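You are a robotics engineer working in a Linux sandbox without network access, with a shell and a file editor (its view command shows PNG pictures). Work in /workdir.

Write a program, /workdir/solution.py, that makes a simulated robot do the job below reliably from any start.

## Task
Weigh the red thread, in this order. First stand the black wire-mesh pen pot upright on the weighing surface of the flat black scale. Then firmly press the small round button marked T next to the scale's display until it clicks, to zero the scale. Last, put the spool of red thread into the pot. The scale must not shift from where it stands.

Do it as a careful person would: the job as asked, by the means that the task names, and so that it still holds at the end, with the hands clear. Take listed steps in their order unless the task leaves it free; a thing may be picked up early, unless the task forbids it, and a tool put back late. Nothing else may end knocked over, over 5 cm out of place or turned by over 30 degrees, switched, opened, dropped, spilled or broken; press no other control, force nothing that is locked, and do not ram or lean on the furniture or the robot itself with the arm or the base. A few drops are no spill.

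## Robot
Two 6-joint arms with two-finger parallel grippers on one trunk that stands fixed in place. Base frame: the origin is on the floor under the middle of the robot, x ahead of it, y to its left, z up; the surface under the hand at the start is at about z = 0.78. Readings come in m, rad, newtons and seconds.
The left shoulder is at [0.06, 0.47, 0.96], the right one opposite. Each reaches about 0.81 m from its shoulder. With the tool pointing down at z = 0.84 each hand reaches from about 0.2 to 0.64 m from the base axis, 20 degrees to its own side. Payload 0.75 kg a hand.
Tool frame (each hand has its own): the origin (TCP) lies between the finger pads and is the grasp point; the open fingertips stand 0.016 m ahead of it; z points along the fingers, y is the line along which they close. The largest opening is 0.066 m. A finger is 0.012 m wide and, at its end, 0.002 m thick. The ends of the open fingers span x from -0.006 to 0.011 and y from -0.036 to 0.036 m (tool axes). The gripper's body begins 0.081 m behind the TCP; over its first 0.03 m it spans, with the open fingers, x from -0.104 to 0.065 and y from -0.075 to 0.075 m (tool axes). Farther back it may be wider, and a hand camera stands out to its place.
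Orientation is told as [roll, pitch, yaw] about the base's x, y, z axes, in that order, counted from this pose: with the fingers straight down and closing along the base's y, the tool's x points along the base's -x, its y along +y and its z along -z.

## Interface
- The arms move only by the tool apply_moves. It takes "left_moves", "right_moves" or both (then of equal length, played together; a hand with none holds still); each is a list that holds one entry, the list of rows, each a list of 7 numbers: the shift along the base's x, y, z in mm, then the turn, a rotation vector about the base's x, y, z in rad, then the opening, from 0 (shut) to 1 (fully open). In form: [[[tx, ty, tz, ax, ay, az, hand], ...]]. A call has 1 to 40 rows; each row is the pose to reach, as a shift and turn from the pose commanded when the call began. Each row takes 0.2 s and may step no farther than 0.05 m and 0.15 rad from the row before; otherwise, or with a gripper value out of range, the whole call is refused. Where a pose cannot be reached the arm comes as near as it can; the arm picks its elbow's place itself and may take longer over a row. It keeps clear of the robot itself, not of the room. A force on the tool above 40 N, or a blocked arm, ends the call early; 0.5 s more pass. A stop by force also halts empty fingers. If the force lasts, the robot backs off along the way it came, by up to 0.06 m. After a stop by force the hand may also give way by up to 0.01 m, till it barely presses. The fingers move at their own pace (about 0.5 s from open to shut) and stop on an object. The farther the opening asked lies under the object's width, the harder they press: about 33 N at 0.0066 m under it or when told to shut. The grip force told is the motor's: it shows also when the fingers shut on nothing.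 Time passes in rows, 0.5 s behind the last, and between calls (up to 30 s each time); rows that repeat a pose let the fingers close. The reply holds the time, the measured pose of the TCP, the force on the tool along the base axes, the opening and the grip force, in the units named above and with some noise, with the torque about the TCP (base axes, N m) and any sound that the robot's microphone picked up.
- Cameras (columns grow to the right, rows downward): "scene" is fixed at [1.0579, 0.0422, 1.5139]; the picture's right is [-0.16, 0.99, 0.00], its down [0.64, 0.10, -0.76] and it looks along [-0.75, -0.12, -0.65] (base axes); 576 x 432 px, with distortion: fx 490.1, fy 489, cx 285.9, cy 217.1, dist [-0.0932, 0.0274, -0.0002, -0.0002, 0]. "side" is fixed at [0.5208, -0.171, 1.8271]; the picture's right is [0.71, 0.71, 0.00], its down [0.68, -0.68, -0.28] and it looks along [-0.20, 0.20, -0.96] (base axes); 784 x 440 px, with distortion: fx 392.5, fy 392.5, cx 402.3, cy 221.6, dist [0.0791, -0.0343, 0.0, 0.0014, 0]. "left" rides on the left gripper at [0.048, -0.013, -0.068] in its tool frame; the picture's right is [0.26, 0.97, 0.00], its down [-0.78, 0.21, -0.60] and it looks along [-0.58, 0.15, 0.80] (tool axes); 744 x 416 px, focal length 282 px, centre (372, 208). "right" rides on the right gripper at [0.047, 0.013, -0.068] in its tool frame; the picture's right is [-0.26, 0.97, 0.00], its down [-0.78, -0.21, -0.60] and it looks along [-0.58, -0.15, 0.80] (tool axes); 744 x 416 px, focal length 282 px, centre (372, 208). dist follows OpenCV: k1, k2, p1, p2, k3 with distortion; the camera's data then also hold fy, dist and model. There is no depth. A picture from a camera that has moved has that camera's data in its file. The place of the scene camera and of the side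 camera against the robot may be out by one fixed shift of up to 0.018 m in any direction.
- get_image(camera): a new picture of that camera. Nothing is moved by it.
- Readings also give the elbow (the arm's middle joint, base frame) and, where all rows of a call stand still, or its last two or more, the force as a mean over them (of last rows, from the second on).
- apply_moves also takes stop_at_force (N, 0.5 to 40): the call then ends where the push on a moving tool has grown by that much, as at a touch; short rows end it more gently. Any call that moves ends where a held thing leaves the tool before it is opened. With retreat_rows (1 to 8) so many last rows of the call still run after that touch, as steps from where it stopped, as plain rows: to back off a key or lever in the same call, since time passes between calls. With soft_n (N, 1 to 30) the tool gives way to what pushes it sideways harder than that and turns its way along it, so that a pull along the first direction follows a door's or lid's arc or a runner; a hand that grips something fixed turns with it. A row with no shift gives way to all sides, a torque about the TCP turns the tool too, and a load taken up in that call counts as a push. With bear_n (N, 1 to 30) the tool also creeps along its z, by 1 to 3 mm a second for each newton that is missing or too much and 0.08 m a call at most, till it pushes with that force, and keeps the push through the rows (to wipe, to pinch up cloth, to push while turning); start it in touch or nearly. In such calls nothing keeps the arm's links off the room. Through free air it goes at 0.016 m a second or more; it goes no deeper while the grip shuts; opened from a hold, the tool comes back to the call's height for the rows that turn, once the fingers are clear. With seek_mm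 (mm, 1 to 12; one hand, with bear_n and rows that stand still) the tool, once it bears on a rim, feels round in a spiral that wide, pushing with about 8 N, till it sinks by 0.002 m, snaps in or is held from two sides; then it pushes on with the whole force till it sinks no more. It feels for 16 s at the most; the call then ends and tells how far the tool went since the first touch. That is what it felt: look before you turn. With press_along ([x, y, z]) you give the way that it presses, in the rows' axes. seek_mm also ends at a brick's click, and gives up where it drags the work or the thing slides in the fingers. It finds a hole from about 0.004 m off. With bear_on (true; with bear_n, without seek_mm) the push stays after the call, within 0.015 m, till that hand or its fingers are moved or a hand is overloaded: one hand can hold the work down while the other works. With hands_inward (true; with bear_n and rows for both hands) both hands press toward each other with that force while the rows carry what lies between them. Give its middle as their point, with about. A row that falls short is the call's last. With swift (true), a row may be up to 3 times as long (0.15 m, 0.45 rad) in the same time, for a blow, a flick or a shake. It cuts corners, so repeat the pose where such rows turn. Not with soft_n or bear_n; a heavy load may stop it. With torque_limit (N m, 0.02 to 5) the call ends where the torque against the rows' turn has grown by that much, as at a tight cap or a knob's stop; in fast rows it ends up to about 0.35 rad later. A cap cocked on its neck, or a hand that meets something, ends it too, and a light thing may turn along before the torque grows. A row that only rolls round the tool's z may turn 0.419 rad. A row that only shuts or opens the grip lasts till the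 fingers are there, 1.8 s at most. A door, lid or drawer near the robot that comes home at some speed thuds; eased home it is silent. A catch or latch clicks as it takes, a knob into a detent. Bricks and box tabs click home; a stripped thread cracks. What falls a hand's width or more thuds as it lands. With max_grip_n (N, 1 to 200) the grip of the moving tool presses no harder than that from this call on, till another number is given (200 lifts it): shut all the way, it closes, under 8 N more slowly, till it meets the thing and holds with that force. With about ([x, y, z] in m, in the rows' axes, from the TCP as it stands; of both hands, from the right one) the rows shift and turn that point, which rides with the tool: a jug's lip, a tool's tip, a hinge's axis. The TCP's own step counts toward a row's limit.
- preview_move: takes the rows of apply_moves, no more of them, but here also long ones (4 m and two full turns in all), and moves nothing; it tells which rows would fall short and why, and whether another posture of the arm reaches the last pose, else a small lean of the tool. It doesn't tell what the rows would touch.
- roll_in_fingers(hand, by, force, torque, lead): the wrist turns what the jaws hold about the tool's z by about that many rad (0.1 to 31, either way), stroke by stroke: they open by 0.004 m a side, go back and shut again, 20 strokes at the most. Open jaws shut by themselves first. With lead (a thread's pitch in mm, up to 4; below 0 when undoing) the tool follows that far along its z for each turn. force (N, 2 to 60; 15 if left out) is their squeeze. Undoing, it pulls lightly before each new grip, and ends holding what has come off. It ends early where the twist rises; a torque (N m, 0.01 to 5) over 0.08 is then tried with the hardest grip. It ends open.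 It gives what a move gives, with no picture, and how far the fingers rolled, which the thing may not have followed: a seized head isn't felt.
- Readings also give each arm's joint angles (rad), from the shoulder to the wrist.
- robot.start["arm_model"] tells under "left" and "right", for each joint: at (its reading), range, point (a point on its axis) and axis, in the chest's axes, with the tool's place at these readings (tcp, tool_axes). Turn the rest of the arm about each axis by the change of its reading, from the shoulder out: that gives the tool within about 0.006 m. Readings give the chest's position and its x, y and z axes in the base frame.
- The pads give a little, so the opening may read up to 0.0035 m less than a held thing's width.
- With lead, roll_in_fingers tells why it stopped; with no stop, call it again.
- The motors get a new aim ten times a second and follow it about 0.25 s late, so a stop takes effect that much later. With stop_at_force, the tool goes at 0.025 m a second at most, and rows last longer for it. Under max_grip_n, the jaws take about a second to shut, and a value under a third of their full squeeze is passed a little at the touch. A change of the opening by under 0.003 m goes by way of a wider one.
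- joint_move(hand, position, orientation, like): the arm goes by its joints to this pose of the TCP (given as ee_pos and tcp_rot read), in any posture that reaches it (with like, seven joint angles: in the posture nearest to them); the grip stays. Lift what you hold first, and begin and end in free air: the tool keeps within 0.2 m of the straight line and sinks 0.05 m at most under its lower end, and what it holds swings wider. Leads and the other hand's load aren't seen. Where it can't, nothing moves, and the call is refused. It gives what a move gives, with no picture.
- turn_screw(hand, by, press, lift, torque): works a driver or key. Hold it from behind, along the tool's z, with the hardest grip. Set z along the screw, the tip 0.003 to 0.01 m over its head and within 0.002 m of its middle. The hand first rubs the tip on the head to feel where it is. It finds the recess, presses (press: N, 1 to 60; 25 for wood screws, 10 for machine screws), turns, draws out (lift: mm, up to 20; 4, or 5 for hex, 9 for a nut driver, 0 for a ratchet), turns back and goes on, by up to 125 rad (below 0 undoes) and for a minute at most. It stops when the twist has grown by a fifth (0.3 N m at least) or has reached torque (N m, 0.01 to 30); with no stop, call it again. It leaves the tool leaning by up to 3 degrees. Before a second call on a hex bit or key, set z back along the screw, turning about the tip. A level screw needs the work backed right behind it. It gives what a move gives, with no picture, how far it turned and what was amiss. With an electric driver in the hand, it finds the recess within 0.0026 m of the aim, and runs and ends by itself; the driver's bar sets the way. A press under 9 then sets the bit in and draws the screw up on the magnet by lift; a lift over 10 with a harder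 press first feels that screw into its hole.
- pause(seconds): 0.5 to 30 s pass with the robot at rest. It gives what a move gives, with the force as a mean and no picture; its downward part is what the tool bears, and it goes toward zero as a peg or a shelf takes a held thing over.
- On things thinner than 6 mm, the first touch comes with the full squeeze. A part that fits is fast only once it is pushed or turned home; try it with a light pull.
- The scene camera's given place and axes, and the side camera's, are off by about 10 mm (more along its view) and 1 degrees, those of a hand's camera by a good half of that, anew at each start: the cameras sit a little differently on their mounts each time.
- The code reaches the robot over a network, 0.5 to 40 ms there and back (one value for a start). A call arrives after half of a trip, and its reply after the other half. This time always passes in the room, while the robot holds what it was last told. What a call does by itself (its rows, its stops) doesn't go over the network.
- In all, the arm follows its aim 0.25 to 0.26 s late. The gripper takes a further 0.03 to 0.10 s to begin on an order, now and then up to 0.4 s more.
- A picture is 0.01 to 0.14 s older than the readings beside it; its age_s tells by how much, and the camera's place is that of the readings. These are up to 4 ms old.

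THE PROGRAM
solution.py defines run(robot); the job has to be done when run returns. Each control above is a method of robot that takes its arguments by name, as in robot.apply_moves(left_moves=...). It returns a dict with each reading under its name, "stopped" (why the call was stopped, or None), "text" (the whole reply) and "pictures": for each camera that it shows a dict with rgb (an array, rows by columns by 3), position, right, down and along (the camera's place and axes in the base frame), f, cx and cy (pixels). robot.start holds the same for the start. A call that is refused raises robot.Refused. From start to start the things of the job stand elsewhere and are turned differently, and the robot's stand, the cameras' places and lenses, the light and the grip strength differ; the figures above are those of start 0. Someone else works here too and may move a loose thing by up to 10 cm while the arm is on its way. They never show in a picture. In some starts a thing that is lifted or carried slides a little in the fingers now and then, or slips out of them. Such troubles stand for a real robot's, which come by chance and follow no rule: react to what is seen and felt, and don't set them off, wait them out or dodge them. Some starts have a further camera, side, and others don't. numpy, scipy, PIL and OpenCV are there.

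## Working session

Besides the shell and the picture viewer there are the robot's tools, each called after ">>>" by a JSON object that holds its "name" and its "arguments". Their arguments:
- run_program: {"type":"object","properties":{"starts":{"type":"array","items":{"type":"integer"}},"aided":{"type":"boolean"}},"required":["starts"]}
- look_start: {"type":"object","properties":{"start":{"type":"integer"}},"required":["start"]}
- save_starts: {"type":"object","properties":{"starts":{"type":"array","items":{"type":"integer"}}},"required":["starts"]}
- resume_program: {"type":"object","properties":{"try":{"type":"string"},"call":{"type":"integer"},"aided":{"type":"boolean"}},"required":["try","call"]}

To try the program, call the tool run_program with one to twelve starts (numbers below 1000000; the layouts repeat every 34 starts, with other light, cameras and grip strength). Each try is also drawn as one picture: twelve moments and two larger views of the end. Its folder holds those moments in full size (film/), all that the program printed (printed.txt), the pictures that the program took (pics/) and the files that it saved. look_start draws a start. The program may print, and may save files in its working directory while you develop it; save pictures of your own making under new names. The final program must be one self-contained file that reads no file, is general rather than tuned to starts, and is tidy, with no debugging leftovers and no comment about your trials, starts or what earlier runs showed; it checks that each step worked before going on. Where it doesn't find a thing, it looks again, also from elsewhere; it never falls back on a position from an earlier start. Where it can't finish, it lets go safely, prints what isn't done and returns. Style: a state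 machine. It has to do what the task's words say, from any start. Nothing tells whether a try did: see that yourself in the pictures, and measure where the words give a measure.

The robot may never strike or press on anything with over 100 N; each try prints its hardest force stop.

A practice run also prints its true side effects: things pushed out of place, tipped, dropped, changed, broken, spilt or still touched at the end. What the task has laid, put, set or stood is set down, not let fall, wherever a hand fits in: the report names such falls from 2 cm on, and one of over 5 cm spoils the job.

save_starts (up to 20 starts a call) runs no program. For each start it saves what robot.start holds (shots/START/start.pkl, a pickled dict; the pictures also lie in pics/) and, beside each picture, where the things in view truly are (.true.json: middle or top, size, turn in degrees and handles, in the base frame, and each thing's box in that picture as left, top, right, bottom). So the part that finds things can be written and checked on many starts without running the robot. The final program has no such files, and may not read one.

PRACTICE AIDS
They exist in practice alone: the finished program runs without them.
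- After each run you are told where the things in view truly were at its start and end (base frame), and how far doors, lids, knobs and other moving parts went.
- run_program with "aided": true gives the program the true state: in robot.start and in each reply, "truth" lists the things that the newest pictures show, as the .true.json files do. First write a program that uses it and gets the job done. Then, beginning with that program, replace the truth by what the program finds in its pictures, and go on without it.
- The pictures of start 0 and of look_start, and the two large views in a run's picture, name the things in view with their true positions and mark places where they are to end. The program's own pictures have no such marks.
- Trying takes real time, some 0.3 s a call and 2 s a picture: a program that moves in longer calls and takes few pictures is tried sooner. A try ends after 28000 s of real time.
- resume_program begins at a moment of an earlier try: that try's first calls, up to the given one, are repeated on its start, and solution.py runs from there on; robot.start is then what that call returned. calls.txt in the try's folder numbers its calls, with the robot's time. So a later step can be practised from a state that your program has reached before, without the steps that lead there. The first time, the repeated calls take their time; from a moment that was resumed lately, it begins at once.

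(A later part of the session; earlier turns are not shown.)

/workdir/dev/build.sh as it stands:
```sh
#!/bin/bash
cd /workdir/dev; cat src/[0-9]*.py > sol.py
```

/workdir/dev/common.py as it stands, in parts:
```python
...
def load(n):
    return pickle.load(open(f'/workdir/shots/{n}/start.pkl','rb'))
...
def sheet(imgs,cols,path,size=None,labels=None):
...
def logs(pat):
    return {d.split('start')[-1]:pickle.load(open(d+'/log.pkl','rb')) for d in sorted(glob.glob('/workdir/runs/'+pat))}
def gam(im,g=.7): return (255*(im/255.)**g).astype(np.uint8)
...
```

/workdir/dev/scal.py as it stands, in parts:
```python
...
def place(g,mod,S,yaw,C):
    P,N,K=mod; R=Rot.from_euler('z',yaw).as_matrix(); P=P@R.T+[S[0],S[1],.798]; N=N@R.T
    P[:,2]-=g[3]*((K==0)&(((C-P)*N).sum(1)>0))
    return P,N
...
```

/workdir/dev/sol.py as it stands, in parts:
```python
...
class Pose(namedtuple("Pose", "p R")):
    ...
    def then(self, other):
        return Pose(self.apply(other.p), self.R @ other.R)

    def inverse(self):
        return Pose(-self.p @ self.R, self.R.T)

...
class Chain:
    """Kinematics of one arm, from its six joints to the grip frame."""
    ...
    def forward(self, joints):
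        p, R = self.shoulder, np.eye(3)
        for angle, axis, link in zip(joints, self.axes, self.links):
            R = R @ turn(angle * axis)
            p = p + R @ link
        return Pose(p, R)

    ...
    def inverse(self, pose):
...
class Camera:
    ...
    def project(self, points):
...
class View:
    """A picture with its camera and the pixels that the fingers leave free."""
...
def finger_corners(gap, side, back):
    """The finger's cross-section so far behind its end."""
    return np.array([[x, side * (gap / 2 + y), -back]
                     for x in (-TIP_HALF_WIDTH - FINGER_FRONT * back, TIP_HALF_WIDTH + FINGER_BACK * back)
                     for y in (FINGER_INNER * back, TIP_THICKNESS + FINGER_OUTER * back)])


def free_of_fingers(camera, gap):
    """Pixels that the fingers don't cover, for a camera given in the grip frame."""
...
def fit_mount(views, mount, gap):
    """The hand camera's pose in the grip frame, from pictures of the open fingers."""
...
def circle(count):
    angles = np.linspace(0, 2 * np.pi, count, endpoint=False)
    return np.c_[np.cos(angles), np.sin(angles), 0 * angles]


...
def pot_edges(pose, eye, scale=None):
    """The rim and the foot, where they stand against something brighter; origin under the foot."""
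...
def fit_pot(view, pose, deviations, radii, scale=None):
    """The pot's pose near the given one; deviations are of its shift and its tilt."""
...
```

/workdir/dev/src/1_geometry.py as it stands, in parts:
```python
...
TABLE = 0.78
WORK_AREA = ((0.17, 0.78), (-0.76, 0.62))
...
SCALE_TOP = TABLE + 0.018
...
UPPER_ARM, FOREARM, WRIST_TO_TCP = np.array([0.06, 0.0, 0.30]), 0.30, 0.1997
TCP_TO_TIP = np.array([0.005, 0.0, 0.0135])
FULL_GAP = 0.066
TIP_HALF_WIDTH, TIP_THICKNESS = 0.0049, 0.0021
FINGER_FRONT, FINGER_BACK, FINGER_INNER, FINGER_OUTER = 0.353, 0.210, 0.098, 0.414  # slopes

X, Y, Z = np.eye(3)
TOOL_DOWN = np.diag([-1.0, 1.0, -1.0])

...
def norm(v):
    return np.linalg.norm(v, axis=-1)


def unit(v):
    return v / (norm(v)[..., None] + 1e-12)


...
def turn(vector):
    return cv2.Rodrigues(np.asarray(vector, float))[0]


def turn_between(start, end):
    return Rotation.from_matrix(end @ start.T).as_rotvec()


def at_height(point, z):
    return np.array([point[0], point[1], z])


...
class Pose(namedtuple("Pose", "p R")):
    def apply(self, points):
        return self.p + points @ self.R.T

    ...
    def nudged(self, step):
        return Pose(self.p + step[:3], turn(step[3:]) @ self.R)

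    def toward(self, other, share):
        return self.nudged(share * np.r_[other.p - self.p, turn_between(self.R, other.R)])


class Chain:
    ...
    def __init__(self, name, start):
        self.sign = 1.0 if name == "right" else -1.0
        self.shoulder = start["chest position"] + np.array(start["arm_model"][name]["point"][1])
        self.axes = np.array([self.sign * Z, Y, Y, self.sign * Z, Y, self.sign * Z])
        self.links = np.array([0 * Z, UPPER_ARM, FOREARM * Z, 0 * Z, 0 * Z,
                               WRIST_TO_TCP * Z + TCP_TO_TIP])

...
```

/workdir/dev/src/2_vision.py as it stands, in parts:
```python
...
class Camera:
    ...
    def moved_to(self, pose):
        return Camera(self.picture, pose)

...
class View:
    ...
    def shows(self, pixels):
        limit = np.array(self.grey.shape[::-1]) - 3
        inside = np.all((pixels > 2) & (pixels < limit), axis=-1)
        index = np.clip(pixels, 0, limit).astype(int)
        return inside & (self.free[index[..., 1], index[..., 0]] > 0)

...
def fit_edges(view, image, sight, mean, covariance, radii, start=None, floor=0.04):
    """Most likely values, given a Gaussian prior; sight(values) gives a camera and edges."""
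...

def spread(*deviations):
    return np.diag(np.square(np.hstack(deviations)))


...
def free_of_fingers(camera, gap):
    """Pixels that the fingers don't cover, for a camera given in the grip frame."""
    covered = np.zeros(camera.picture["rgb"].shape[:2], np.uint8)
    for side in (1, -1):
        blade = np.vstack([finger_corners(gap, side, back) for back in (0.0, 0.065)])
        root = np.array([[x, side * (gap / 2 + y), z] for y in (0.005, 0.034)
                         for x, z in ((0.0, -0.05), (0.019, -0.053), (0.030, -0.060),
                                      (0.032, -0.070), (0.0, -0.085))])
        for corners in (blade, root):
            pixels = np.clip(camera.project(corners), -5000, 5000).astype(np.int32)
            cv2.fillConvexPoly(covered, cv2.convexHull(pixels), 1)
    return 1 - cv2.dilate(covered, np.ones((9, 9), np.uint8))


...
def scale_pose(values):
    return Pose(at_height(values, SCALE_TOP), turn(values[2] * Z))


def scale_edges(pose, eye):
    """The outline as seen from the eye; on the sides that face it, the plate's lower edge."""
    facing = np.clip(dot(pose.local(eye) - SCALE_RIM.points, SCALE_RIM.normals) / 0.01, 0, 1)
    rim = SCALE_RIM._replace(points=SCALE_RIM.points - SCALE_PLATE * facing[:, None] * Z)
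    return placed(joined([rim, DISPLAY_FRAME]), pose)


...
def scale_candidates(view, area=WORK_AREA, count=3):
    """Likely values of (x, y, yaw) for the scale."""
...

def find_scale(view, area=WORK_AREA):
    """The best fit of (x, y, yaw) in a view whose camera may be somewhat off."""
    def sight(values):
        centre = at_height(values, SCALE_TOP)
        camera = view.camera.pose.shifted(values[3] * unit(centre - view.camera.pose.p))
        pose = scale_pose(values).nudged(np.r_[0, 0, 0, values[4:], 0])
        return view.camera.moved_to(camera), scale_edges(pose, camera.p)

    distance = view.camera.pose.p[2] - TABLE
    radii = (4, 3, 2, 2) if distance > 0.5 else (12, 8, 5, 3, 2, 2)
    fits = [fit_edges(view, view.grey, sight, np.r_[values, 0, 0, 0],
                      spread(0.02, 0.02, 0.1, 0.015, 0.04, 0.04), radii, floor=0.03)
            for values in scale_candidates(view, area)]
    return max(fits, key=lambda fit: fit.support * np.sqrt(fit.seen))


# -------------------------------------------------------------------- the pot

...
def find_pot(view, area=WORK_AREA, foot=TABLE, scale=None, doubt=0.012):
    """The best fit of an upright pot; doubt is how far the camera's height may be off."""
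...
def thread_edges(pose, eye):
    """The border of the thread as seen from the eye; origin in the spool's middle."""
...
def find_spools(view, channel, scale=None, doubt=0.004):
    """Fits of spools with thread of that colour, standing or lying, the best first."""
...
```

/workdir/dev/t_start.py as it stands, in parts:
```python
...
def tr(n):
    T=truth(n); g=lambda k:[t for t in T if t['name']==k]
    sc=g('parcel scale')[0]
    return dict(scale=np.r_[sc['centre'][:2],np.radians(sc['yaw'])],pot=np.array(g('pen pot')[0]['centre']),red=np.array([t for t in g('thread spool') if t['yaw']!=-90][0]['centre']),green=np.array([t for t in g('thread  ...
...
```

View /workdir/view/a.png

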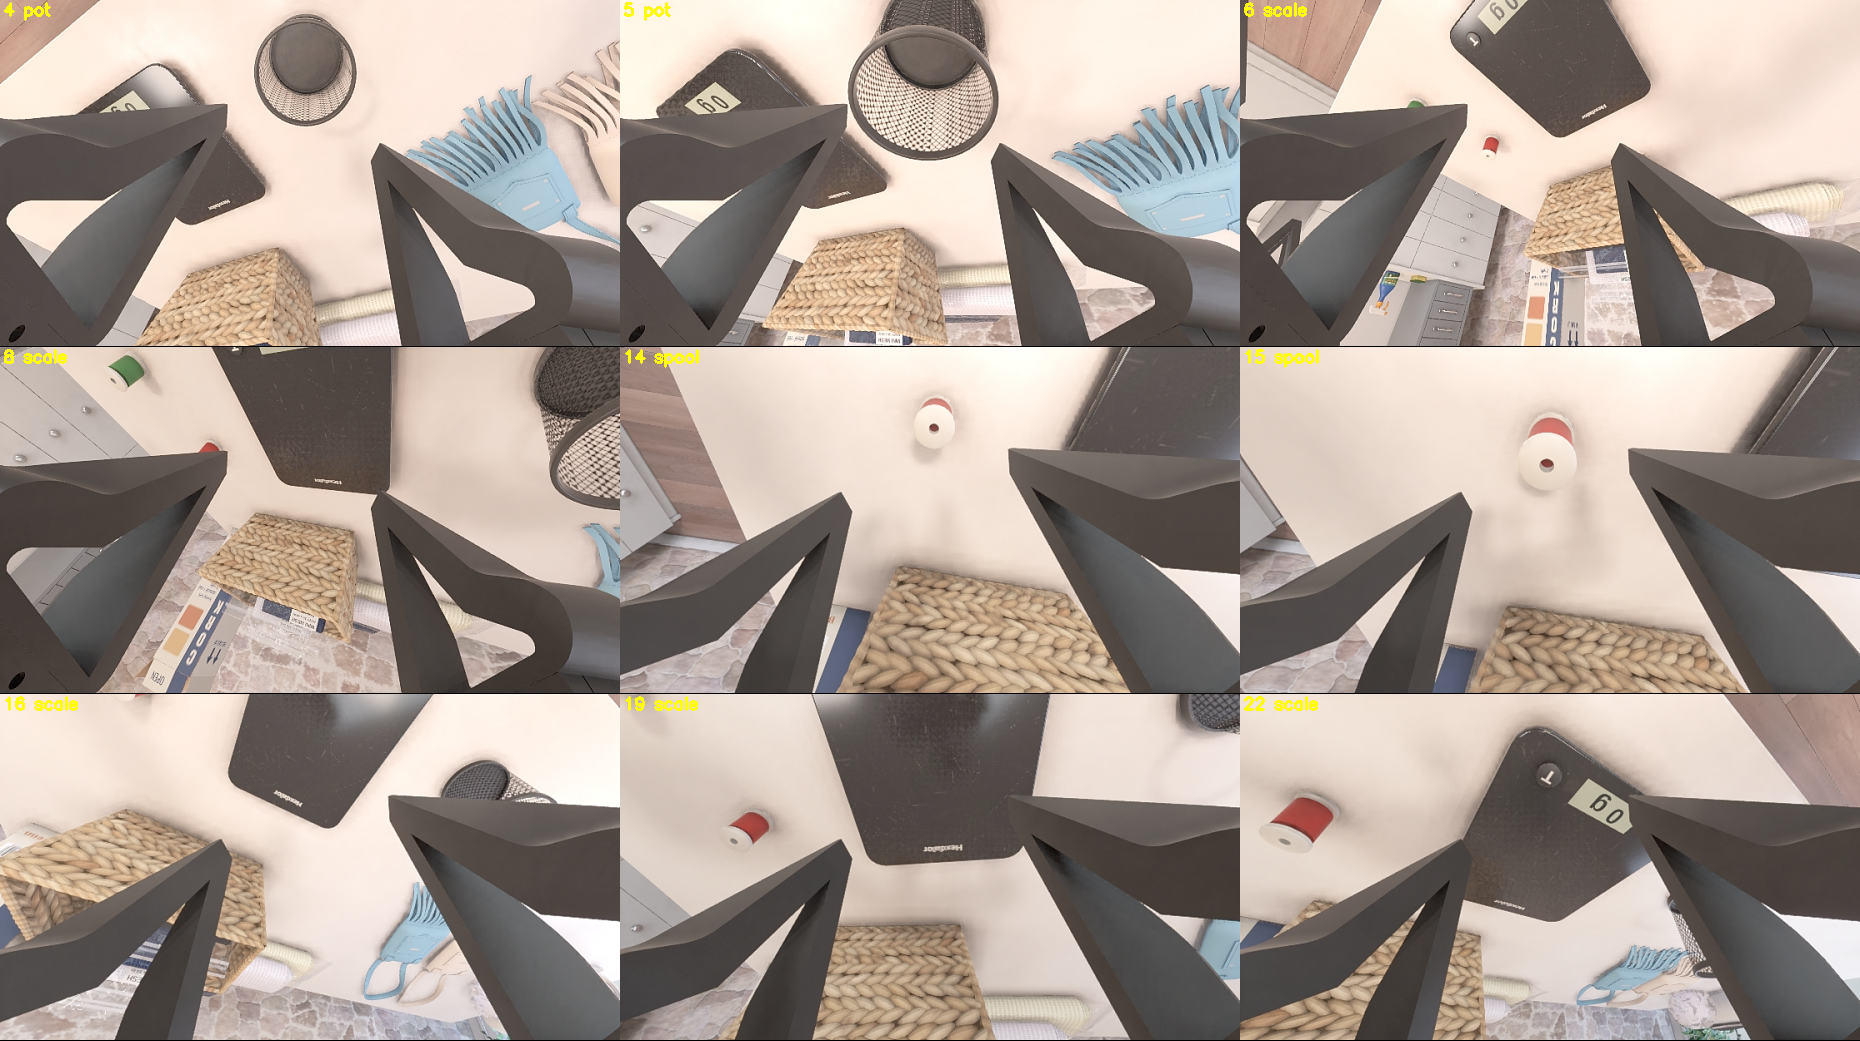

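```bash
cd /workdir/dev; ./build.sh; cat > t_hand.py <<'E'
from common import *
import sol as S, time
s=load(0)
for h in('left','right'): print(h,s['arm_model'][h]['range'])
J=[0,1,3,4,5,6]
out=[]
for n,L in logs('004_start*').items():
    s=load(int(n))
    for h in('left','right'):
        ch=S.Chain(h,s); q=np.array(s[h+'_joint angles'])[J]; G=ch.forward(q)
        assert abs(ch.inverse(G)-q).max()<1e-6
        m0=G.inverse().then(S.Camera(s['pictures'][h]).pose)
        P=[s['pictures'][h]]+[e['pic'] for e in L if e['cam']==h and e['read'][h+'_finger_gap']>.065]
        V=[S.View(S.Camera(p)) for p in P]
        o=''
        for k in(1,2,3,len(V)):
            t=time.process_time(); m,sup=S.fit_mount(V[:k],m0,s[h+'_finger_gap'])
            o+=' | %s %.2f'%(np.round(1000*(m.p-m0.p),1),sup)
        print(n,h[0],np.round(m0.p,4),o,'%.2f'%(time.process_time()-t))
        if n=='5':
            for e in L:
                if e['cam']==h and e['tag'] in('g1','g0.4','g0'):
                    fr=S.free_of_fingers(S.Camera(e['pic'],m),e['read'][h+'_finger_gap'])
                    im=gam(e['pic']['rgb']).copy(); im[...,0][fr==0]=200; out.append(im)
sheet(out,3,'../view/a.png',(500,280))
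E
OMP_NUM_THREADS=1 python3 t_hand.py
```

```text
left [[-3.05433, 3.05433], [-1.81514, 1.22173], [0.0, 0.0], [0.03491, 3.10669], [-3.05433, 3.05433], [-1.8326, 2.19911], [-3.05433, 3.05433]]
right [[-3.05433, 3.05433], [-1.81514, 1.22173], [0.0, 0.0], [0.03491, 3.10669], [-3.05433, 3.05433], [-1.8326, 2.19911], [-3.05433, 3.05433]]
10 l [ 0.0422 -0.0129 -0.0816]  | [ 2.3 -4.9 -5.1] 0.68 | [ 2.4 -4.9 -5.1] 1.00 | [ 2.4 -4.9 -5.2] 1.00 | [ 2.4 -4.9 -5.1] 1.00 0.54
10 r [ 0.0427  0.0134 -0.0819]  | [-3.4 -0.8  2.9] 0.72 | [-3.4 -0.7  2.9] 1.00 | [-3.3 -0.8  2.9] 1.00 | [-3.3 -0.8  2.8] 1.00 0.40
16 l [ 0.0429 -0.0115 -0.0814]  | [-0.6  4.9 11.9] 0.72 | [-0.6  4.9 11.9] 1.00 | [-0.6  5.  11.8] 1.00 | [-0.6  4.9 11.9] 1.00 0.39
16 r [ 0.0439  0.0117 -0.0825]  | [-3.8  5.3 -4.9] 0.66 | [-3.8  5.2 -4.9] 1.00 | [-3.7  5.2 -5. ] 1.00 | [-3.7  5.2 -5.1] 1.00 0.37
19 l [ 0.0419 -0.0131 -0.0815]  | [ 3.2 -0.1  7.2] 0.55 | [ 6.  -2.5  2.1] 1.00 | [ 6.  -2.4  2. ] 1.00 | [ 6.  -2.4  2. ] 1.00 0.39
19 r [ 0.0426  0.0133 -0.0823]  | [-1.8 -4.2  4.8] 0.69 | [-1.8 -4.2  4.8] 1.00 | [-1.8 -4.2  4.8] 1.00 | [-1.7 -4.3  4.8] 1.00 0.53
4 l [ 0.0423 -0.012  -0.0816]  | [ 6.3  1.5 -6.2] 0.92 | [ 6.2  1.5 -6.3] 1.00 | [ 6.2  1.5 -6.3] 1.00 | [ 6.2  1.5 -6.3] 1.00 0.54
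4 r [ 0.0433  0.0117 -0.0815]  | [-1.3 -1.   5.2] 0.84 | [-1.3 -0.9  5.2] 1.00 | [-1.3 -1.   5.2] 1.00 | [-1.2 -1.   5.1] 1.00 0.59
5 l [ 0.044  -0.0128 -0.0817]  | [ 2.6  3.1 -9.6] 0.72 | [ 2.5  3.1 -9.7] 1.00 | [ 2.5  3.1 -9.7] 1.00 | [ 2.5  3.1 -9.7] 1.00 0.40
5 r [ 0.0424  0.0119 -0.082 ]  | [-3.4 -1.7  6.7] 0.69 | [-1.6  1.6 -0.5] 1.00 | [-1.6  1.6 -0.5] 1.00 | [-1.6  1.6 -0.5] 1.00 0.54
7 l [ 0.0434 -0.0119 -0.0813]  | [-3.6  5.1  0.9] 0.57 | [-0.6  2.3 -6.3] 1.00 | [-0.6  2.3 -6.3] 1.00 | [-0.6  2.3 -6.3] 1.00 0.39
7 r [ 0.0429  0.0116 -0.081 ]  | [ 1.6  4.3 11.2] 0.77 | [ 1.5  4.3 11.2] 1.00 | [ 1.5  4.3 11.2] 1.00 | [ 1.6  4.3 11.1] 1.00 0.56
```

View /workdir/view/a.png

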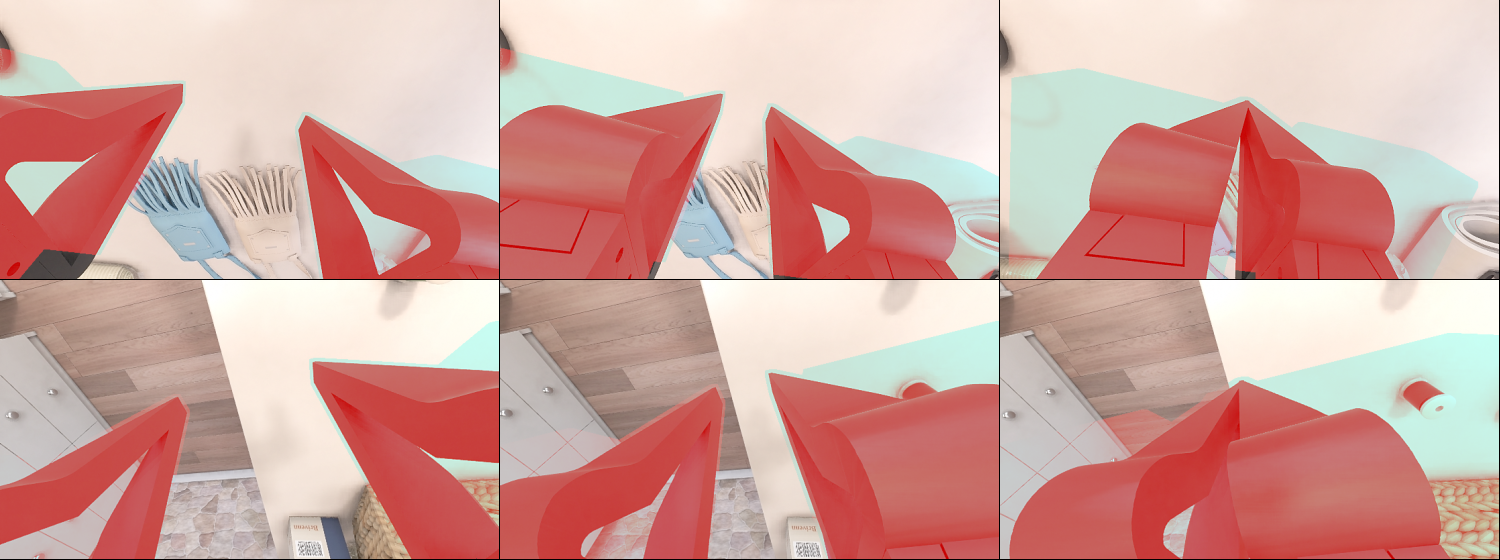

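```bash
cd /workdir/dev; cat > t_root.py <<'E'
from common import *
import sol as S, time
from scipy.optimize import minimize
J=[0,1,3,4,5,6]
D=[]
for n,L in logs('004_start*').items():
    s=load(int(n))
    for h in('left','right'):
        ch=S.Chain(h,s); G=ch.forward(np.array(s[h+'_joint angles'])[J])
        m0=G.inverse().then(S.Camera(s['pictures'][h]).pose)
        V=[S.View(S.Camera(p)) for p in [e['pic'] for e in L if e['cam']==h and e['read'][h+'_finger_gap']>.065]]
        m,sup=S.fit_mount(V,m0,s[h+'_finger_gap'])
        if h=='left':
          for e in L:
            if e['cam']==h and e['tag'] in('g0.7','g0.4','g0'):
                g=e['pic']['rgb'].max(2); thr=.62*np.percentile(g[:80],60)
                D.append((S.Camera(e['pic'],m),e['read'][h+'_finger_gap'],g<thr,e['pic']['rgb']))
def mask(cam,gap,v):
    xc,zc,r,y0,y1,xb=v/1000
    cov=np.zeros((416,744),np.uint8)
    a=np.radians([-60,-30,0,30,60,90])
    for side in(1,-1):
        blade=np.vstack([S.finger_corners(gap,side,b) for b in(0,.065)])
        prof=[(xc+r*np.cos(t),zc+r*np.sin(t)) for t in a]+[(xb,-.085),(-.03,-.07)]
        root=np.array([[x,side*(gap/2+y),z] for y in(y0,y1) for x,z in prof])
        for c in(blade,root):
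            cv2.fillConvexPoly(cov,cv2.convexHull(np.clip(cam.project(c),-5000,5000).astype(np.int32)),1)
    return cov>0
def cost(v):
    return sum((mask(c,g,v)!=d)[:330].sum() for c,g,d,_ in D[:12])/12
best=None
for v0 in([10,-60,10,3,30,10],[5,-60,14,3,35,15]):
    r=minimize(cost,np.array(v0,float),method='Nelder-Mead',options=dict(maxfev=350,initial_simplex=np.array(v0)+np.r_[np.zeros((1,6)),4*np.eye(6)]))
    print(r.x,r.fun)
    if best is None or r.fun<best.fun: best=r
out=[]
for c,g,d,rgb in D[:6]:
    im=gam(rgb).copy(); im[...,0][mask(c,g,best.x)]=200; out.append(im)
sheet(out,3,'../view/a.png',(500,280))
E
OMP_NUM_THREADS=1 python3 t_root.py
```

```text
[  9.46   -68.5358  15.7362   8.7399  25.0964  -5.2973] 4561.416666666667
[ 12.8857 -67.523   12.336    5.9654  25.0059  16.6367] 4464.0
```

View /workdir/view/a.png

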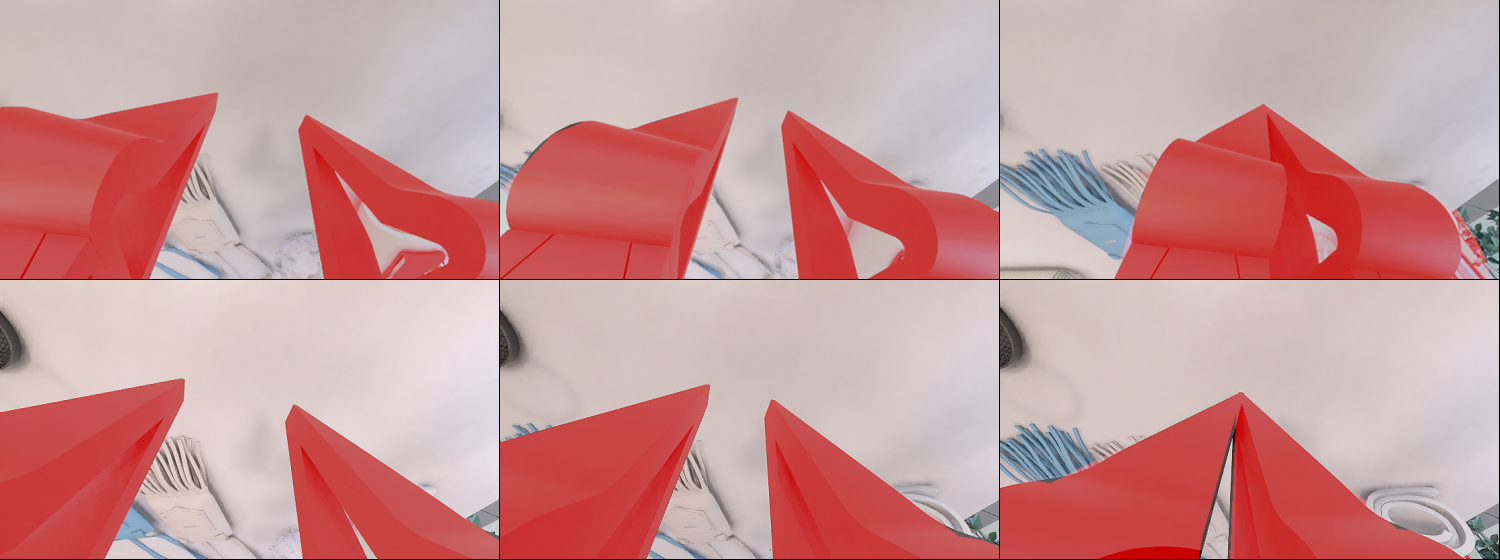

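```bash
cd /workdir/dev; python3 - <<'E'
import re
p='src/2_vision.py'; s=open(p).read()
old=s[s.index("        root = np.array([[x, side * (gap / 2 + y), z] for y in (0.005, 0.034)"):s.index("        for corners in (blade, root):")]
new='''        root = np.array([[x, side * (gap / 2 + y), z] for y in (0.006, 0.026) for x, z in FINGER_ROOT])
'''
s=s.replace(old,new); open(p,'w').write(s)
p='src/1_geometry.py'; s=open(p).read()
s=s.replace('''FINGER_FRONT, FINGER_BACK, FINGER_INNER, FINGER_OUTER = 0.353, 0.210, 0.098, 0.414  # slopes
''','''FINGER_FRONT, FINGER_BACK, FINGER_INNER, FINGER_OUTER = 0.353, 0.210, 0.098, 0.414  # slopes
FINGER_ROOT = ((-0.030, -0.070), (0.013, -0.055), (0.020, -0.056), (0.025, -0.063),
               (0.025, -0.072), (0.017, -0.085))   # its profile in x and z
''')
s=s.replace('''        self.axes = np.array([self.sign * Z''','''        self.limits = np.array(start["arm_model"][name]["range"])[MOVING_JOINTS]
        self.axes = np.array([self.sign * Z''')
s=s.replace('''FULL_GAP = 0.066''','''MOVING_JOINTS = [0, 1, 3, 4, 5, 6]
FULL_GAP = 0.066''')
open(p,'w').write(s)
E
cat > src/3_arm.py <<'E'


# -------------------------------------------------------------------- the arms

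def refined(mean, covariance, misfit, noise):
    """One update of an iterated Kalman filter; also gives how surprising the news was."""
    values = mean
    for _ in range(3):
        residual = misfit(values)
        slopes = np.array([(misfit(values + 1e-5 * e) - residual) / 1e-5 for e in np.eye(len(mean))]).T
        news = -residual - slopes @ (mean - values)
        inverse = np.linalg.inv(slopes @ covariance @ slopes.T + noise)
        gain = covariance @ slopes.T @ inverse
        values = mean + gain @ news
    return values, covariance - gain @ slopes @ covariance, news @ inverse @ news


class Arm:
    """An arm with its hand camera.  All poses are true poses of the grip frame."""

    def __init__(self, robot, name):
        self.robot, self.name = robot, name
        self.chain = Chain(name, robot.start)
        self.take_readings(robot.start)
        self.opening = FULL_GAP
        self.slack = np.full(6, 0.5)
        camera = Camera(robot.start["pictures"][name])
        self.told_mount = self.mount = self.chain.forward(self.joints).inverse().then(camera.pose)
        self.finger_views, self.mount_support = [View(camera)], 0.0
        self.belief, self.covariance = self.first_belief()

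    def take_readings(self, reply):
        self.reply = reply
        self.joints = np.array(reply[self.name + "_joint angles"])[MOVING_JOINTS]
        self.gap = reply[self.name + "_finger_gap"]

    @property
    def pose(self):
        return self.chain.forward(self.joints + self.belief[:6])

    # Calibration: the belief holds the errors of the six joint readings and the scale's place.

    def first_belief(self):
        """The joints' errors may be some degrees, but together they shift the fingers little."""
        def shift(values):
            return self.chain.forward(self.joints + values[:6]).p - self.chain.forward(self.joints).p

        covariance = spread(np.radians([1.5, 1.2, 1.8, 3.5, 2.0, 3.5]), 1.0, 1.0, 3.0)
        return refined(np.zeros(9), covariance, shift, spread([0.007] * 3))[:2]

    def learn_mount(self, camera):
        if self.gap > FULL_GAP - 0.002 and (self.mount_support < 0.9 or len(self.finger_views) < 3):
            self.finger_views.append(View(camera))
            mount, support = fit_mount(self.finger_views, self.told_mount, self.gap)
            if support > 0.7:
                self.mount, self.mount_support = mount, support

    def learn_from_scale(self, view, fit):
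        """Takes in a sighting of the scale; gives the scale's pose as now believed."""
        seen_from = view.camera.pose

        def misfit(values):
            camera = self.chain.forward(self.joints + values[:6]).then(self.mount)
            camera = camera.nudged(values[9:])
            scale = seen_from.then(camera.inverse()).then(scale_pose(values[6:]))
            seen = sighted_scale(fit.values)
            return np.r_[scale.p - seen.p, turn_between(seen.R, scale.R)]

        for moved in (self.covariance[6, 6] > 0.1, True):
            mean, covariance = np.r_[self.belief, np.zeros(6)], np.zeros((15, 15))
            covariance[:9, :9] = self.covariance
            covariance[9:, 9:] = spread([0.0010] * 3, [0.004] * 3)
            if moved:
                mean[6:9] = fit.values[[0, 1, 5]]
                covariance[6:9], covariance[:, 6:9] = 0, 0
                covariance[6:9, 6:9] = spread(0.05, 0.05, 0.3)
            mean, covariance, surprise = refined(mean, covariance, misfit, 9 * fit.covariance)
            if surprise < 30:
                self.belief, self.covariance = mean[:9], covariance[:9, :9]
                return scale_pose(self.belief[6:])
        return None

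    def look(self):
        camera = Camera(self.robot.get_image(camera=self.name)["pictures"][self.name])
        self.learn_mount(camera)
        free = free_of_fingers(camera.moved_to(self.mount), self.gap)
        return View(camera.moved_to(self.pose.then(self.mount)), free)

    # Motion: a joint trails its command by its load and its friction.  The slack tells where it
    # stands in that band: 0 after turning down, 1 after turning up.

    def lag(self, joints, slack):
        pose = self.chain.forward(joints)
        elbow = (turn(joints[1] * Y) @ UPPER_ARM)[0]
        wrist = norm(self.chain.wrist(pose)[:2])
        tool = norm((pose.p - self.chain.shoulder)[:2]) - wrist
        load = elbow + 0.7 * (wrist - elbow) + 0.2 * tool
        down = np.array([-3, -6 - 103 * load, -12, -2.5, -4 - 55 * tool, -3.5])
        up = np.array([3, 3 - 22 * load, 3, 2.5, 2.5 - 25 * tool, 3.5])
        return (down + slack * (up - down)) / 1000

    def command(self, joints, slack):
        pose = self.chain.forward(joints + self.lag(joints, slack))
        return Pose(pose.apply(-TCP_TO_TIP), pose.R)

    def play(self, commands, **options):
        """Sends commanded TCP poses as rows; the first pose is the one that is in force."""
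        rows = [[*(1000 * (pose.p - commands[0].p)), *turn_between(commands[0].R, pose.R),
                 self.opening / FULL_GAP] for pose in commands[1:]]
        moves = {self.name + "_moves": [np.array(rows).tolist()]}
        self.take_readings(self.robot.apply_moves(**moves, **options))
        return not self.reply["stopped"]

    def move(self, *goals, step=0.025, **options):
        """Goes straight from goal to goal; gives whether nothing stopped it."""
        path = list(path_through([self.pose, *goals], step, 0.085))
        for first in range(0, len(path), 24):
            before, slack = self.joints, self.slack
            joints, commands = before, [self.command(before, slack)]
            for pose in path[first:first + 24]:
                previous, joints = joints, self.chain.inverse(pose) - self.belief[:6]
                slack = np.clip(slack + (joints - previous) / 0.003, 0, 1)
                commands.append(self.command(joints, slack))
            self.slack = slack
            rows = [commands[0], *path_through(commands, 0.048, 0.14)][:39]
            if not self.play(rows + rows[-1:] * 2, **options):
                return False
        return True

    def reach(self, goal, within=0.002, **options):
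        """Moves to the goal and corrects what is left over."""
        for _ in range(4):
            if not self.move(goal, **options):
                return False
            if norm(self.pose.p - goal.p) < within:
                break
        return True

    def grip(self, opening, **options):
        self.opening = opening
        return self.play([self.pose] * 6, **options)


def path_through(poses, step, angle):
    for start, goal in zip(poses, poses[1:]):
        steps = max(norm(goal.p - start.p) / step, norm(turn_between(start.R, goal.R)) / angle)
        count = max(int(np.ceil(steps)), 1)
        yield from (start.toward(goal, (k + 1) / count) for k in range(count))
E
python3 - <<'E'
p='/workdir/dev/src/2_vision.py'; s=open(p).read()
old=s[s.index("def find_scale("):s.index("# -------------------------------------------------------------------- the pot")]
new='''def sighted_scale(values):
    return Pose(values[:3], turn(np.r_[values[3:5], 0]) @ turn(values[5] * Z))


def fit_scale(view, guess, radii):
    """The scale's place, tilt and yaw, as a view shows them whose camera may be somewhat off."""
    mean = np.r_[at_height(guess, SCALE_TOP), 0, 0, guess[2]]
    sight_line = np.r_[unit(mean[:3] - view.camera.pose.p), 0, 0, 0]
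    covariance = spread(0.02, 0.02, 0.002, 0.04, 0.04, 0.1) + np.outer(sight_line, sight_line) * 0.015 ** 2
    return fit_edges(view, view.grey,
                     lambda v: (view.camera, scale_edges(sighted_scale(v), view.camera.pose.p)),
                     mean, covariance, radii, floor=0.03)


def find_scale(view, area=WORK_AREA):
    radii = (4, 3, 2, 2) if view.camera.pose.p[2] - TABLE > 0.5 else (12, 8, 5, 3, 2, 2)
    return max((fit_scale(view, guess, radii) for guess in scale_candidates(view, area)), key=merit)


'''
s=s.replace(old,new)
s=s.replace("return max(fits, key=lambda fit: fit.support * np.sqrt(fit.seen))","return max(fits, key=merit)")
s=s.replace('''def spread(''','''def merit(fit):
    return fit.support * np.sqrt(fit.seen)


def spread(''')
open(p,'w').write(s)
E
./build.sh; cat > t_cal.py <<'E'
from common import *
import sol as S, time
from t_start import tr
class R:
    def get_image(s,camera): return {'pictures':{camera:s.pic}}
for n,L in logs('004_start*').items():
    r=R(); r.start=load(int(n)); T=tr(int(n))
    for h in('left','right'):
        a=S.Arm(r,h); E=[e for e in L if e['cam']==h]
        o=''
        for e in E:
            if e['tag']=='g1': r.pic=e['pic']; a.take_readings(e['read']); a.look()
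        for e in E:
            if e['tag']!='scale': continue
            r.pic=e['pic']; a.take_readings(e['read']); v=a.look(); t=time.process_time()
            f=S.find_scale(v,[(c-.1,c+.1) for c in T['scale'][:2]])
            sc=a.learn_from_scale(v,f) if f.support>.6 and f.seen>.3 else None
            o+=' %.2f/%.2f'%(f.support,f.seen)+('' if sc is None else '(%d,%d)'%tuple(np.round(1000*(sc.p[:2]-T['scale'][:2]))))
        print(n,h[0],o,np.round(np.degrees(a.belief[:6]),1))
        o='    '
        for e in E:
            r.pic=e['pic']; a.take_readings(e['read'])
            if e['tag']=='pot':
                v=a.look(); f=S.find_pot(v,[(c-.12,c+.12) for c in T['pot'][:2]],doubt=.006)
                o+=' pot %s tilt %.1f %.2f/%.2f'%(np.round(1000*(f.values.p-S.at_height(T['pot'],.78)),1),np.degrees(np.arccos(f.values.R[2,2])),f.support,f.seen)
            if e['tag']=='spool' or (h=='right' and e['tag']=='scale'):
                v=a.look(); red=[np.array(t['centre']) for t in e['truth'] if t['name']=='thread spool' and t['yaw']!=-90]
                for f in S.find_spools(v,0)[:1]:
                    if red: o+=' %s%s%s%.2f'%(e['tag'][:2],np.round(1000*(f.values.p-red[0])).astype(int),'' if f.values.R[2,2]>.5 else 'L',f.support)
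        print(o)
E
OMP_NUM_THREADS=1 python3 t_cal.py
```

```text
10 l  0.99/0.70(-8,-2) 0.99/0.81(-2,2) 1.00/0.50(-3,2) 0.99/0.79(-3,2) [ 1.2 -0.1  0.5 -3.8 -0.6  2.7]
     pot [-2.1  0.4  5.8] tilt 2.0 0.67/0.76 pot [-1.8  2.8  4.3] tilt 1.9 0.53/0.75
10 r  0.97/0.47(0,8) 1.00/0.50(-4,1) 0.88/0.64(-5,1) 1.00/0.39(-4,1) 1.00/0.56(-4,0) 0.96/0.78(-4,0) 1.00/0.72(-4,-1) 0.99/0.64(-4,-1) 0.99/0.57(-4,-1) 0.88/0.81(-4,-1) 0.97/0.47(-5,-1) [ 0.4 -0.3  0.2 -1.1  1.2 -2.5]
     sp[-6 -2  2]0.44 sc[-5 -4 -2]0.81 sc[-1 -5  2]0.79 sc[-3 -6  2]0.78
16 l  0.99/0.54(-3,0) 1.00/0.61(-2,1) 1.00/0.51(-1,1) 0.99/0.73(-1,1) [-0.1 -0.1  0.3  0.2 -0.2  1.8]
     pot [-4.3  1.3  7.5] tilt 1.0 0.52/0.84 pot [2.  0.3 0.9] tilt 2.2 0.45/0.79
16 r  1.00/0.52(-11,5) 1.00/0.58(-4,-1) 0.92/0.60(-3,1) 1.00/0.39(-4,0) 0.99/0.66(-3,-2) 0.95/0.90(-3,-2) 0.98/0.88(-3,-2) 0.97/0.85(-3,-2) 0.98/0.79(-3,-2) 0.90/0.70(-3,-2) 1.00/0.55(-3,-3) [ 1.5 -0.1  0.5 -4.2 -0.3 -0.8]
     sp[-9 -3 -7]L0.11 sp[-4 -3  2]0.44 sc[-5 -4  0]0.84
19 l  0.98/0.81(3,-2) 0.92/0.89(3,-4) 0.92/0.81(4,-5) 0.97/0.83(4,-5) [ 0.2  0.   0.5 -0.5 -1.9 -1.6]
     pot [ 2.  -0.9  4.2] tilt 0.5 0.60/0.83 pot [ 2.7 -2.4  2.4] tilt 2.8 0.54/0.79
19 r  1.00/0.42(-1,3) 1.00/0.44(1,1) 0.96/0.48(2,0) 1.00/0.38(1,1) 1.00/0.45(0,1) 0.99/0.92(-1,0) 1.00/0.90(-1,0) 0.93/0.80(-1,0) 1.00/0.35(-1,0) 1.00/0.87(-2,0) 1.00/0.43(-2,0) [ 0.3 -0.1  0.2 -0.9 -0.1 -3. ]
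     sp[2 0 0]0.08 sp[-3 -1  3]0.43 sc[-2  0  0]0.79 sc[-3 -1  2]0.82 sc[-2  0 -1]0.81 sc[-4  0  7]0.83 sc[-1 -1 -1]0.78 sc[-2 -1  0]0.83 sc[ 4 -2  3]0.88 sc[-2 -1 -1]0.78 sc[ 1 -3  1]0.80
4 l  0.96/0.75(3,-3) 0.97/0.80(2,-2) 1.00/0.61(2,-2) 1.00/0.82(2,-2) [-0.3 -0.3 -0.   0.8  0.   1. ]
     pot [0.8 2.3 8. ] tilt 0.9 0.60/0.82 pot [ 1.8 -0.2  5.5] tilt 2.0 0.52/0.81
4 r  1.00/0.43(0,4) 1.00/0.45(-1,-1) 1.00/0.61(-2,0) 1.00/0.38(-2,0) 1.00/0.47(-3,-1) 0.96/0.93(-3,-1) 0.94/0.86(-3,-1) 0.89/0.64(-3,-1) 1.00/0.51(-3,-2) 0.95/0.90(-3,-2) 1.00/0.43(-3,-2) [ 0.4  0.   0.1 -0.9  0.8 -2.1]
     sp[-1  0  0]0.06 sc[-6 -1  2]0.84 sc[-6 -1  1]0.58 sc[-5 -2  2]0.81 sc[-7 -1  3]0.82 sc[-1 -4  3]0.89 sc[-4  0  1]0.83
5 l  1.00/0.68(-4,-2) 0.98/0.83(-1,-1) 1.00/0.51(-2,-1) 1.00/0.84(-2,-1) [ 0.1  0.   0.  -0.4  0.2  1.3]
     pot [-4.   0.6  8.1] tilt 0.6 0.55/0.83 pot [-2.5 -1.7  5.4] tilt 2.3 0.60/0.77
5 r  1.00/0.42(-11,5) 1.00/0.43(-5,-1) 1.00/0.60(-4,0) 1.00/0.37(-3,0) 1.00/0.46(-2,-1) 1.00/0.79(-2,-1) 0.97/0.69(-2,-1) 0.97/0.59(-2,-1) 1.00/0.53(-2,-1) 0.99/0.87(-2,-2) 1.00/0.43(-2,-2) [ 1.3  0.   0.2 -3.5 -0.3  0.8]
     sp[ 2 -1  0]0.10 sp[-2 -2  3]0.42 sc[ 0 -3  0]0.83 sc[-1 -2  0]0.79 sc[ 0 -2  0]0.81 sc[-1 -3  6]0.84 sc[ 7 -5  2]0.81 sc[ 1 -3 -1]0.79 sc[ 0 -3  0]0.42
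7 l  1.00/0.56(-1,2) 1.00/0.65(4,2) 1.00/0.43(4,2) 1.00/0.68(4,2) [ 0.5 -0.2  0.5 -1.6 -2.1  1.4]
     pot [3.8 2.1 7.5] tilt 1.2 0.72/0.79 pot [3.8 2.1 5.3] tilt 1.9 0.63/0.75
7 r  1.00/0.42(-2,-3) 1.00/0.45(-1,-1) 1.00/0.61(0,1) 1.00/0.39(1,0) 0.99/0.47(1,0) 0.98/0.95(1,0) 0.98/0.88(1,-1) 0.95/0.60(1,-1) 0.95/0.60(1,-1) 0.98/0.95(1,-1) 1.00/0.42(1,-1) [ 0.2 -0.7  1.  -0.7 -1.5  1.8]
     sp[-1 -1  0]0.53 sp[-1 -1  2]0.72
```

```bash
cd /workdir/dev; cat > calviews.py <<'E'
from common import *
import sol as S
from t_start import tr
class R:
    def get_image(s,camera): return {'pictures':{camera:s.pic}}
def build():
  out=[]
  for n,L in logs('004_start*').items():
    r=R(); r.start=load(int(n)); T=tr(int(n))
    for h in('left','right'):
        a=S.Arm(r,h); E=[e for e in L if e['cam']==h]
        a.belief[6:]=T['scale']; a.covariance[6:,6:]=S.spread(.0005,.0005,.008)
        for e in E:
            if e['tag']=='g1': r.pic=e['pic']; a.take_readings(e['read']); a.look()
        for e in E:
            if e['tag']!='scale': continue
            r.pic=e['pic']; a.take_readings(e['read']); v=a.look()
            f=S.fit_scale(v,T['scale'],(16,12,8,5,3,2,2))
            if f.support>.8 and f.seen>.3: a.learn_from_scale(v,f)
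        for e in E:
            r.pic=e['pic']; a.take_readings(e['read']); v=a.look()
            out.append(dict(n=n,h=h,tag=e['tag'],pic=e['pic'],pose=tuple(v.camera.pose),free=v.free,truth=e['truth'],T=T))
  pickle.dump(out,open('cv.pkl','wb'))
def views():
    D=pickle.load(open('/workdir/dev/cv.pkl','rb'))
    for d in D: d['view']=S.View(S.Camera(d['pic'],S.Pose(*d['pose'])),d['free'])
    return D
def overlay(v,e,k=3,half=110):
    px=v.camera.project(e.points); c=px[e.expected].mean(0).astype(int)
    im=cv2.warpAffine(gam(v.camera.picture['rgb'],.6),np.array([[k,0,-k*(c[0]-half)],[0,k,-k*(c[1]-half)]],float),(2*half*k,2*half*k),flags=cv2.INTER_CUBIC)
    for p,ok in zip(px,e.expected):
        if ok: cv2.circle(im,tuple(np.round((p-c+half)*k).astype(int).tolist()),1,(0,255,0),-1)
    return im
if __name__=='__main__':
    build(); out=[]
    for d in views():
        if d['tag']=='pot' and d['n'] in('5','7'):
            v=d['view']; f=S.fit_pot(v,S.Pose(S.at_height(d['T']['pot'],.78),np.eye(3)),[.003,.003,.001,.003,.003],(4,3,2))
            out.append(overlay(v,S.pot_edges(f.values,v.camera.pose.p)))
    sheet(out[:2]+out[3:],3,'../view/a.png')
E
OMP_NUM_THREADS=1 python3 calviews.py
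```

```text
(no output)
```

View /workdir/view/a.png

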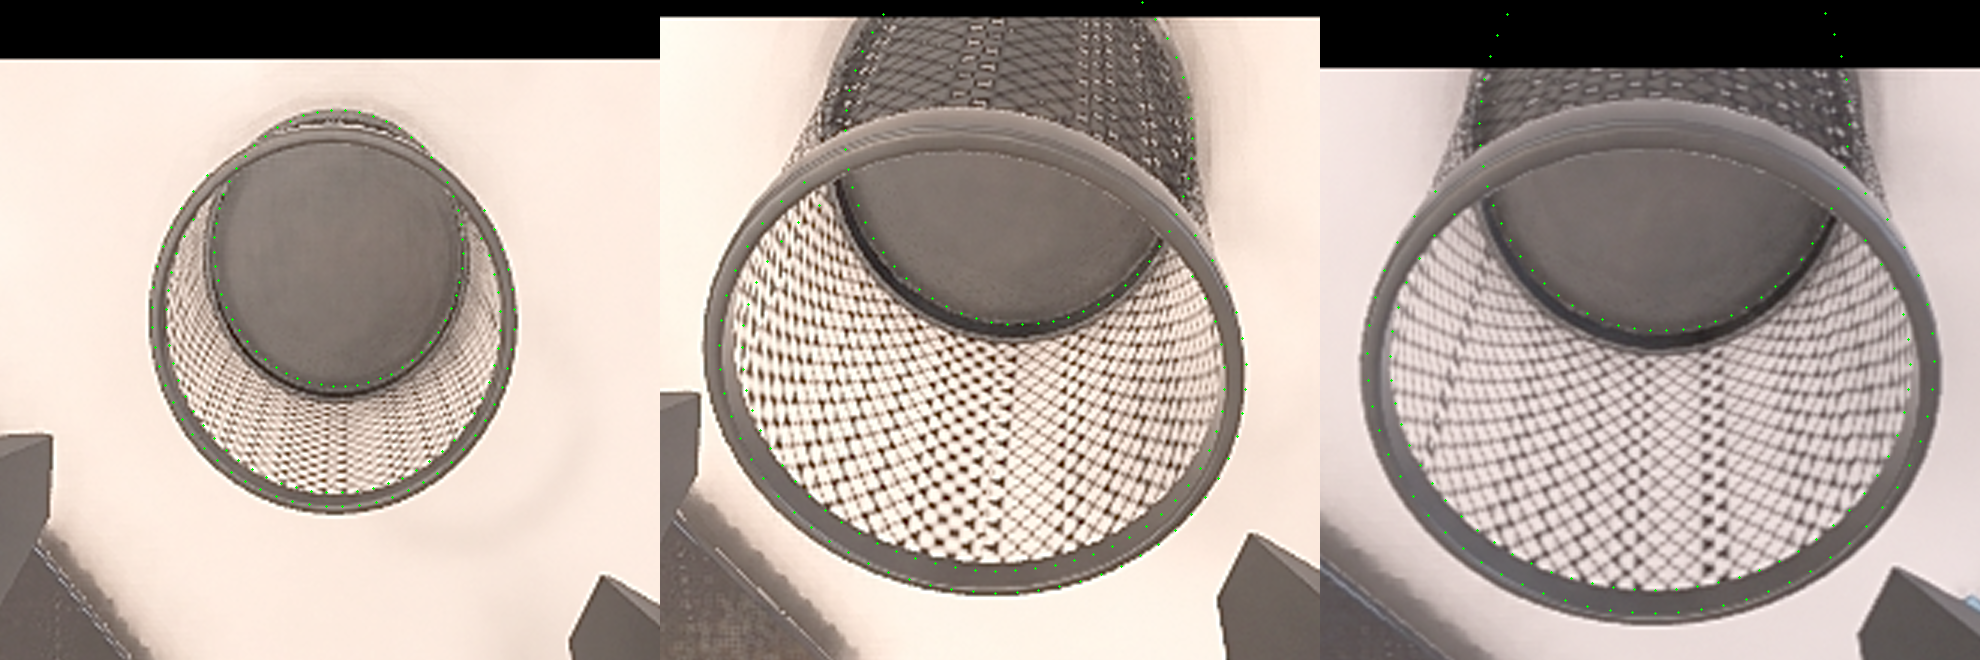

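```bash
cd /workdir/dev; cat > t_hoop.py <<'E'
from calviews import *
D=views(); U=[]
for d in D:
    v=d['view']; p=S.at_height(d['T']['pot'],.78); px=v.camera.project(np.array([p,p+[0,0,.098]]))
    if d['tag']=='pot' or (d['tag']=='scale' and v.shows(px).all()): U.append(d)
print(len(U))
mean=np.array([.0385,.0945,.0020,.0035,.0385,.005,.0015,.005])
for rep in range(3):
  cov=S.spread(.0007,.0007,.0007,.0007,.001,.001,.0007,.001); m=mean.copy(); sup=[]
  for d in U:
    v=d['view']; P=S.Pose(S.at_height(d['T']['pot'],.78),np.eye(3)); sc=S.scale_pose(d['T']['scale'])
    S.POT_RIM=tuple(m[:4]); S.POT_FOOT=tuple(m[4:8])
    f0=S.fit_pot(v,P,[.003,.003,.001,.003,.003],(6,4,3),sc)
    def sight(x):
        S.POT_RIM=tuple(x[:4]); S.POT_FOOT=tuple(x[4:8])
        return v.camera,S.pot_edges(P.nudged(np.r_[x[8:],0]),v.camera.pose.p,sc)
    C=np.zeros((13,13)); C[:8,:8]=cov; C[8:,8:]=S.spread(.002,.002,.0005,.002,.002)
    f=S.fit_edges(v,v.grey,sight,np.r_[m,np.zeros(5)],C,(4,3,2,2),start=np.r_[m,f0.values.p-P.p,0,0])
    if f.support>.6: m=f.values[:8]; cov=f.covariance[:8,:8]+1e-10*np.eye(8)
    sup.append(f.support)
  print(m*1000,np.sqrt(np.diag(cov))*1000); print(np.round(sup,2)); mean=m
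E
OMP_NUM_THREADS=1 python3 t_hoop.py
cat > t_sp.py <<'E'
from calviews import *
out=[]
for d in views():
    v=d['view']; red=[np.array(t['centre']) for t in d['truth'] if t['name']=='thread spool' and t['yaw']!=-90]
    if not red or d['h']!='right': continue
    px=v.camera.project(red[0][None]); dist=S.norm(red[0]-v.camera.pose.p)
    if v.shows(px).all() and dist<.24 and len(out)<14:
        out.append(overlay(v,S.thread_edges(S.Pose(red[0],np.eye(3)),v.camera.pose.p),3,45))
sheet(out,7,'../view/a.png')
E
OMP_NUM_THREADS=1 python3 t_sp.py
```

```text
33
[39.3667 97.0743  1.7285  3.5911 39.3648  7.3961  0.8764  4.8635] [0.0614 0.1874 0.0433 0.0492 0.1927 0.2806 0.2405 0.166 ]
[0.9  0.71 0.96 0.93 0.98 0.88 0.89 0.81 0.94 0.91 0.7  0.98 0.96 0.88 0.57 0.91 0.72 0.93 0.88 0.58 0.93 0.92 0.93 0.8  0.99 0.99 0.89 0.74 0.93 0.84 0.7  0.84 0.91]
[39.3051 97.3914  1.7202  3.5972 39.5834  7.8258  0.5119  4.6353] [0.0614 0.1856 0.0427 0.0487 0.1348 0.2785 0.1903 0.1351]
[0.91 0.71 0.96 0.94 0.98 0.89 0.92 0.83 0.93 0.9  0.67 0.99 0.96 0.88 0.57 0.9  0.72 0.94 0.86 0.63 0.91 0.92 0.93 0.78 0.98 0.99 0.9  0.75 0.92 0.82 0.69 0.84 0.91]
[39.2836 97.4628  1.7155  3.5995 39.7838  7.918  -0.2733  4.4388] [0.0614 0.1854 0.0427 0.0486 0.0874 0.2785 0.1273 0.1022]
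[0.92 0.72 0.96 0.93 0.98 0.89 0.92 0.83 0.93 0.9  0.66 0.98 0.96 0.87 0.56 0.91 0.72 0.93 0.85 0.63 0.91 0.92 0.93 0.78 0.98 0.99 0.9  0.74 0.92 0.82 0.7  0.84 0.89]
```

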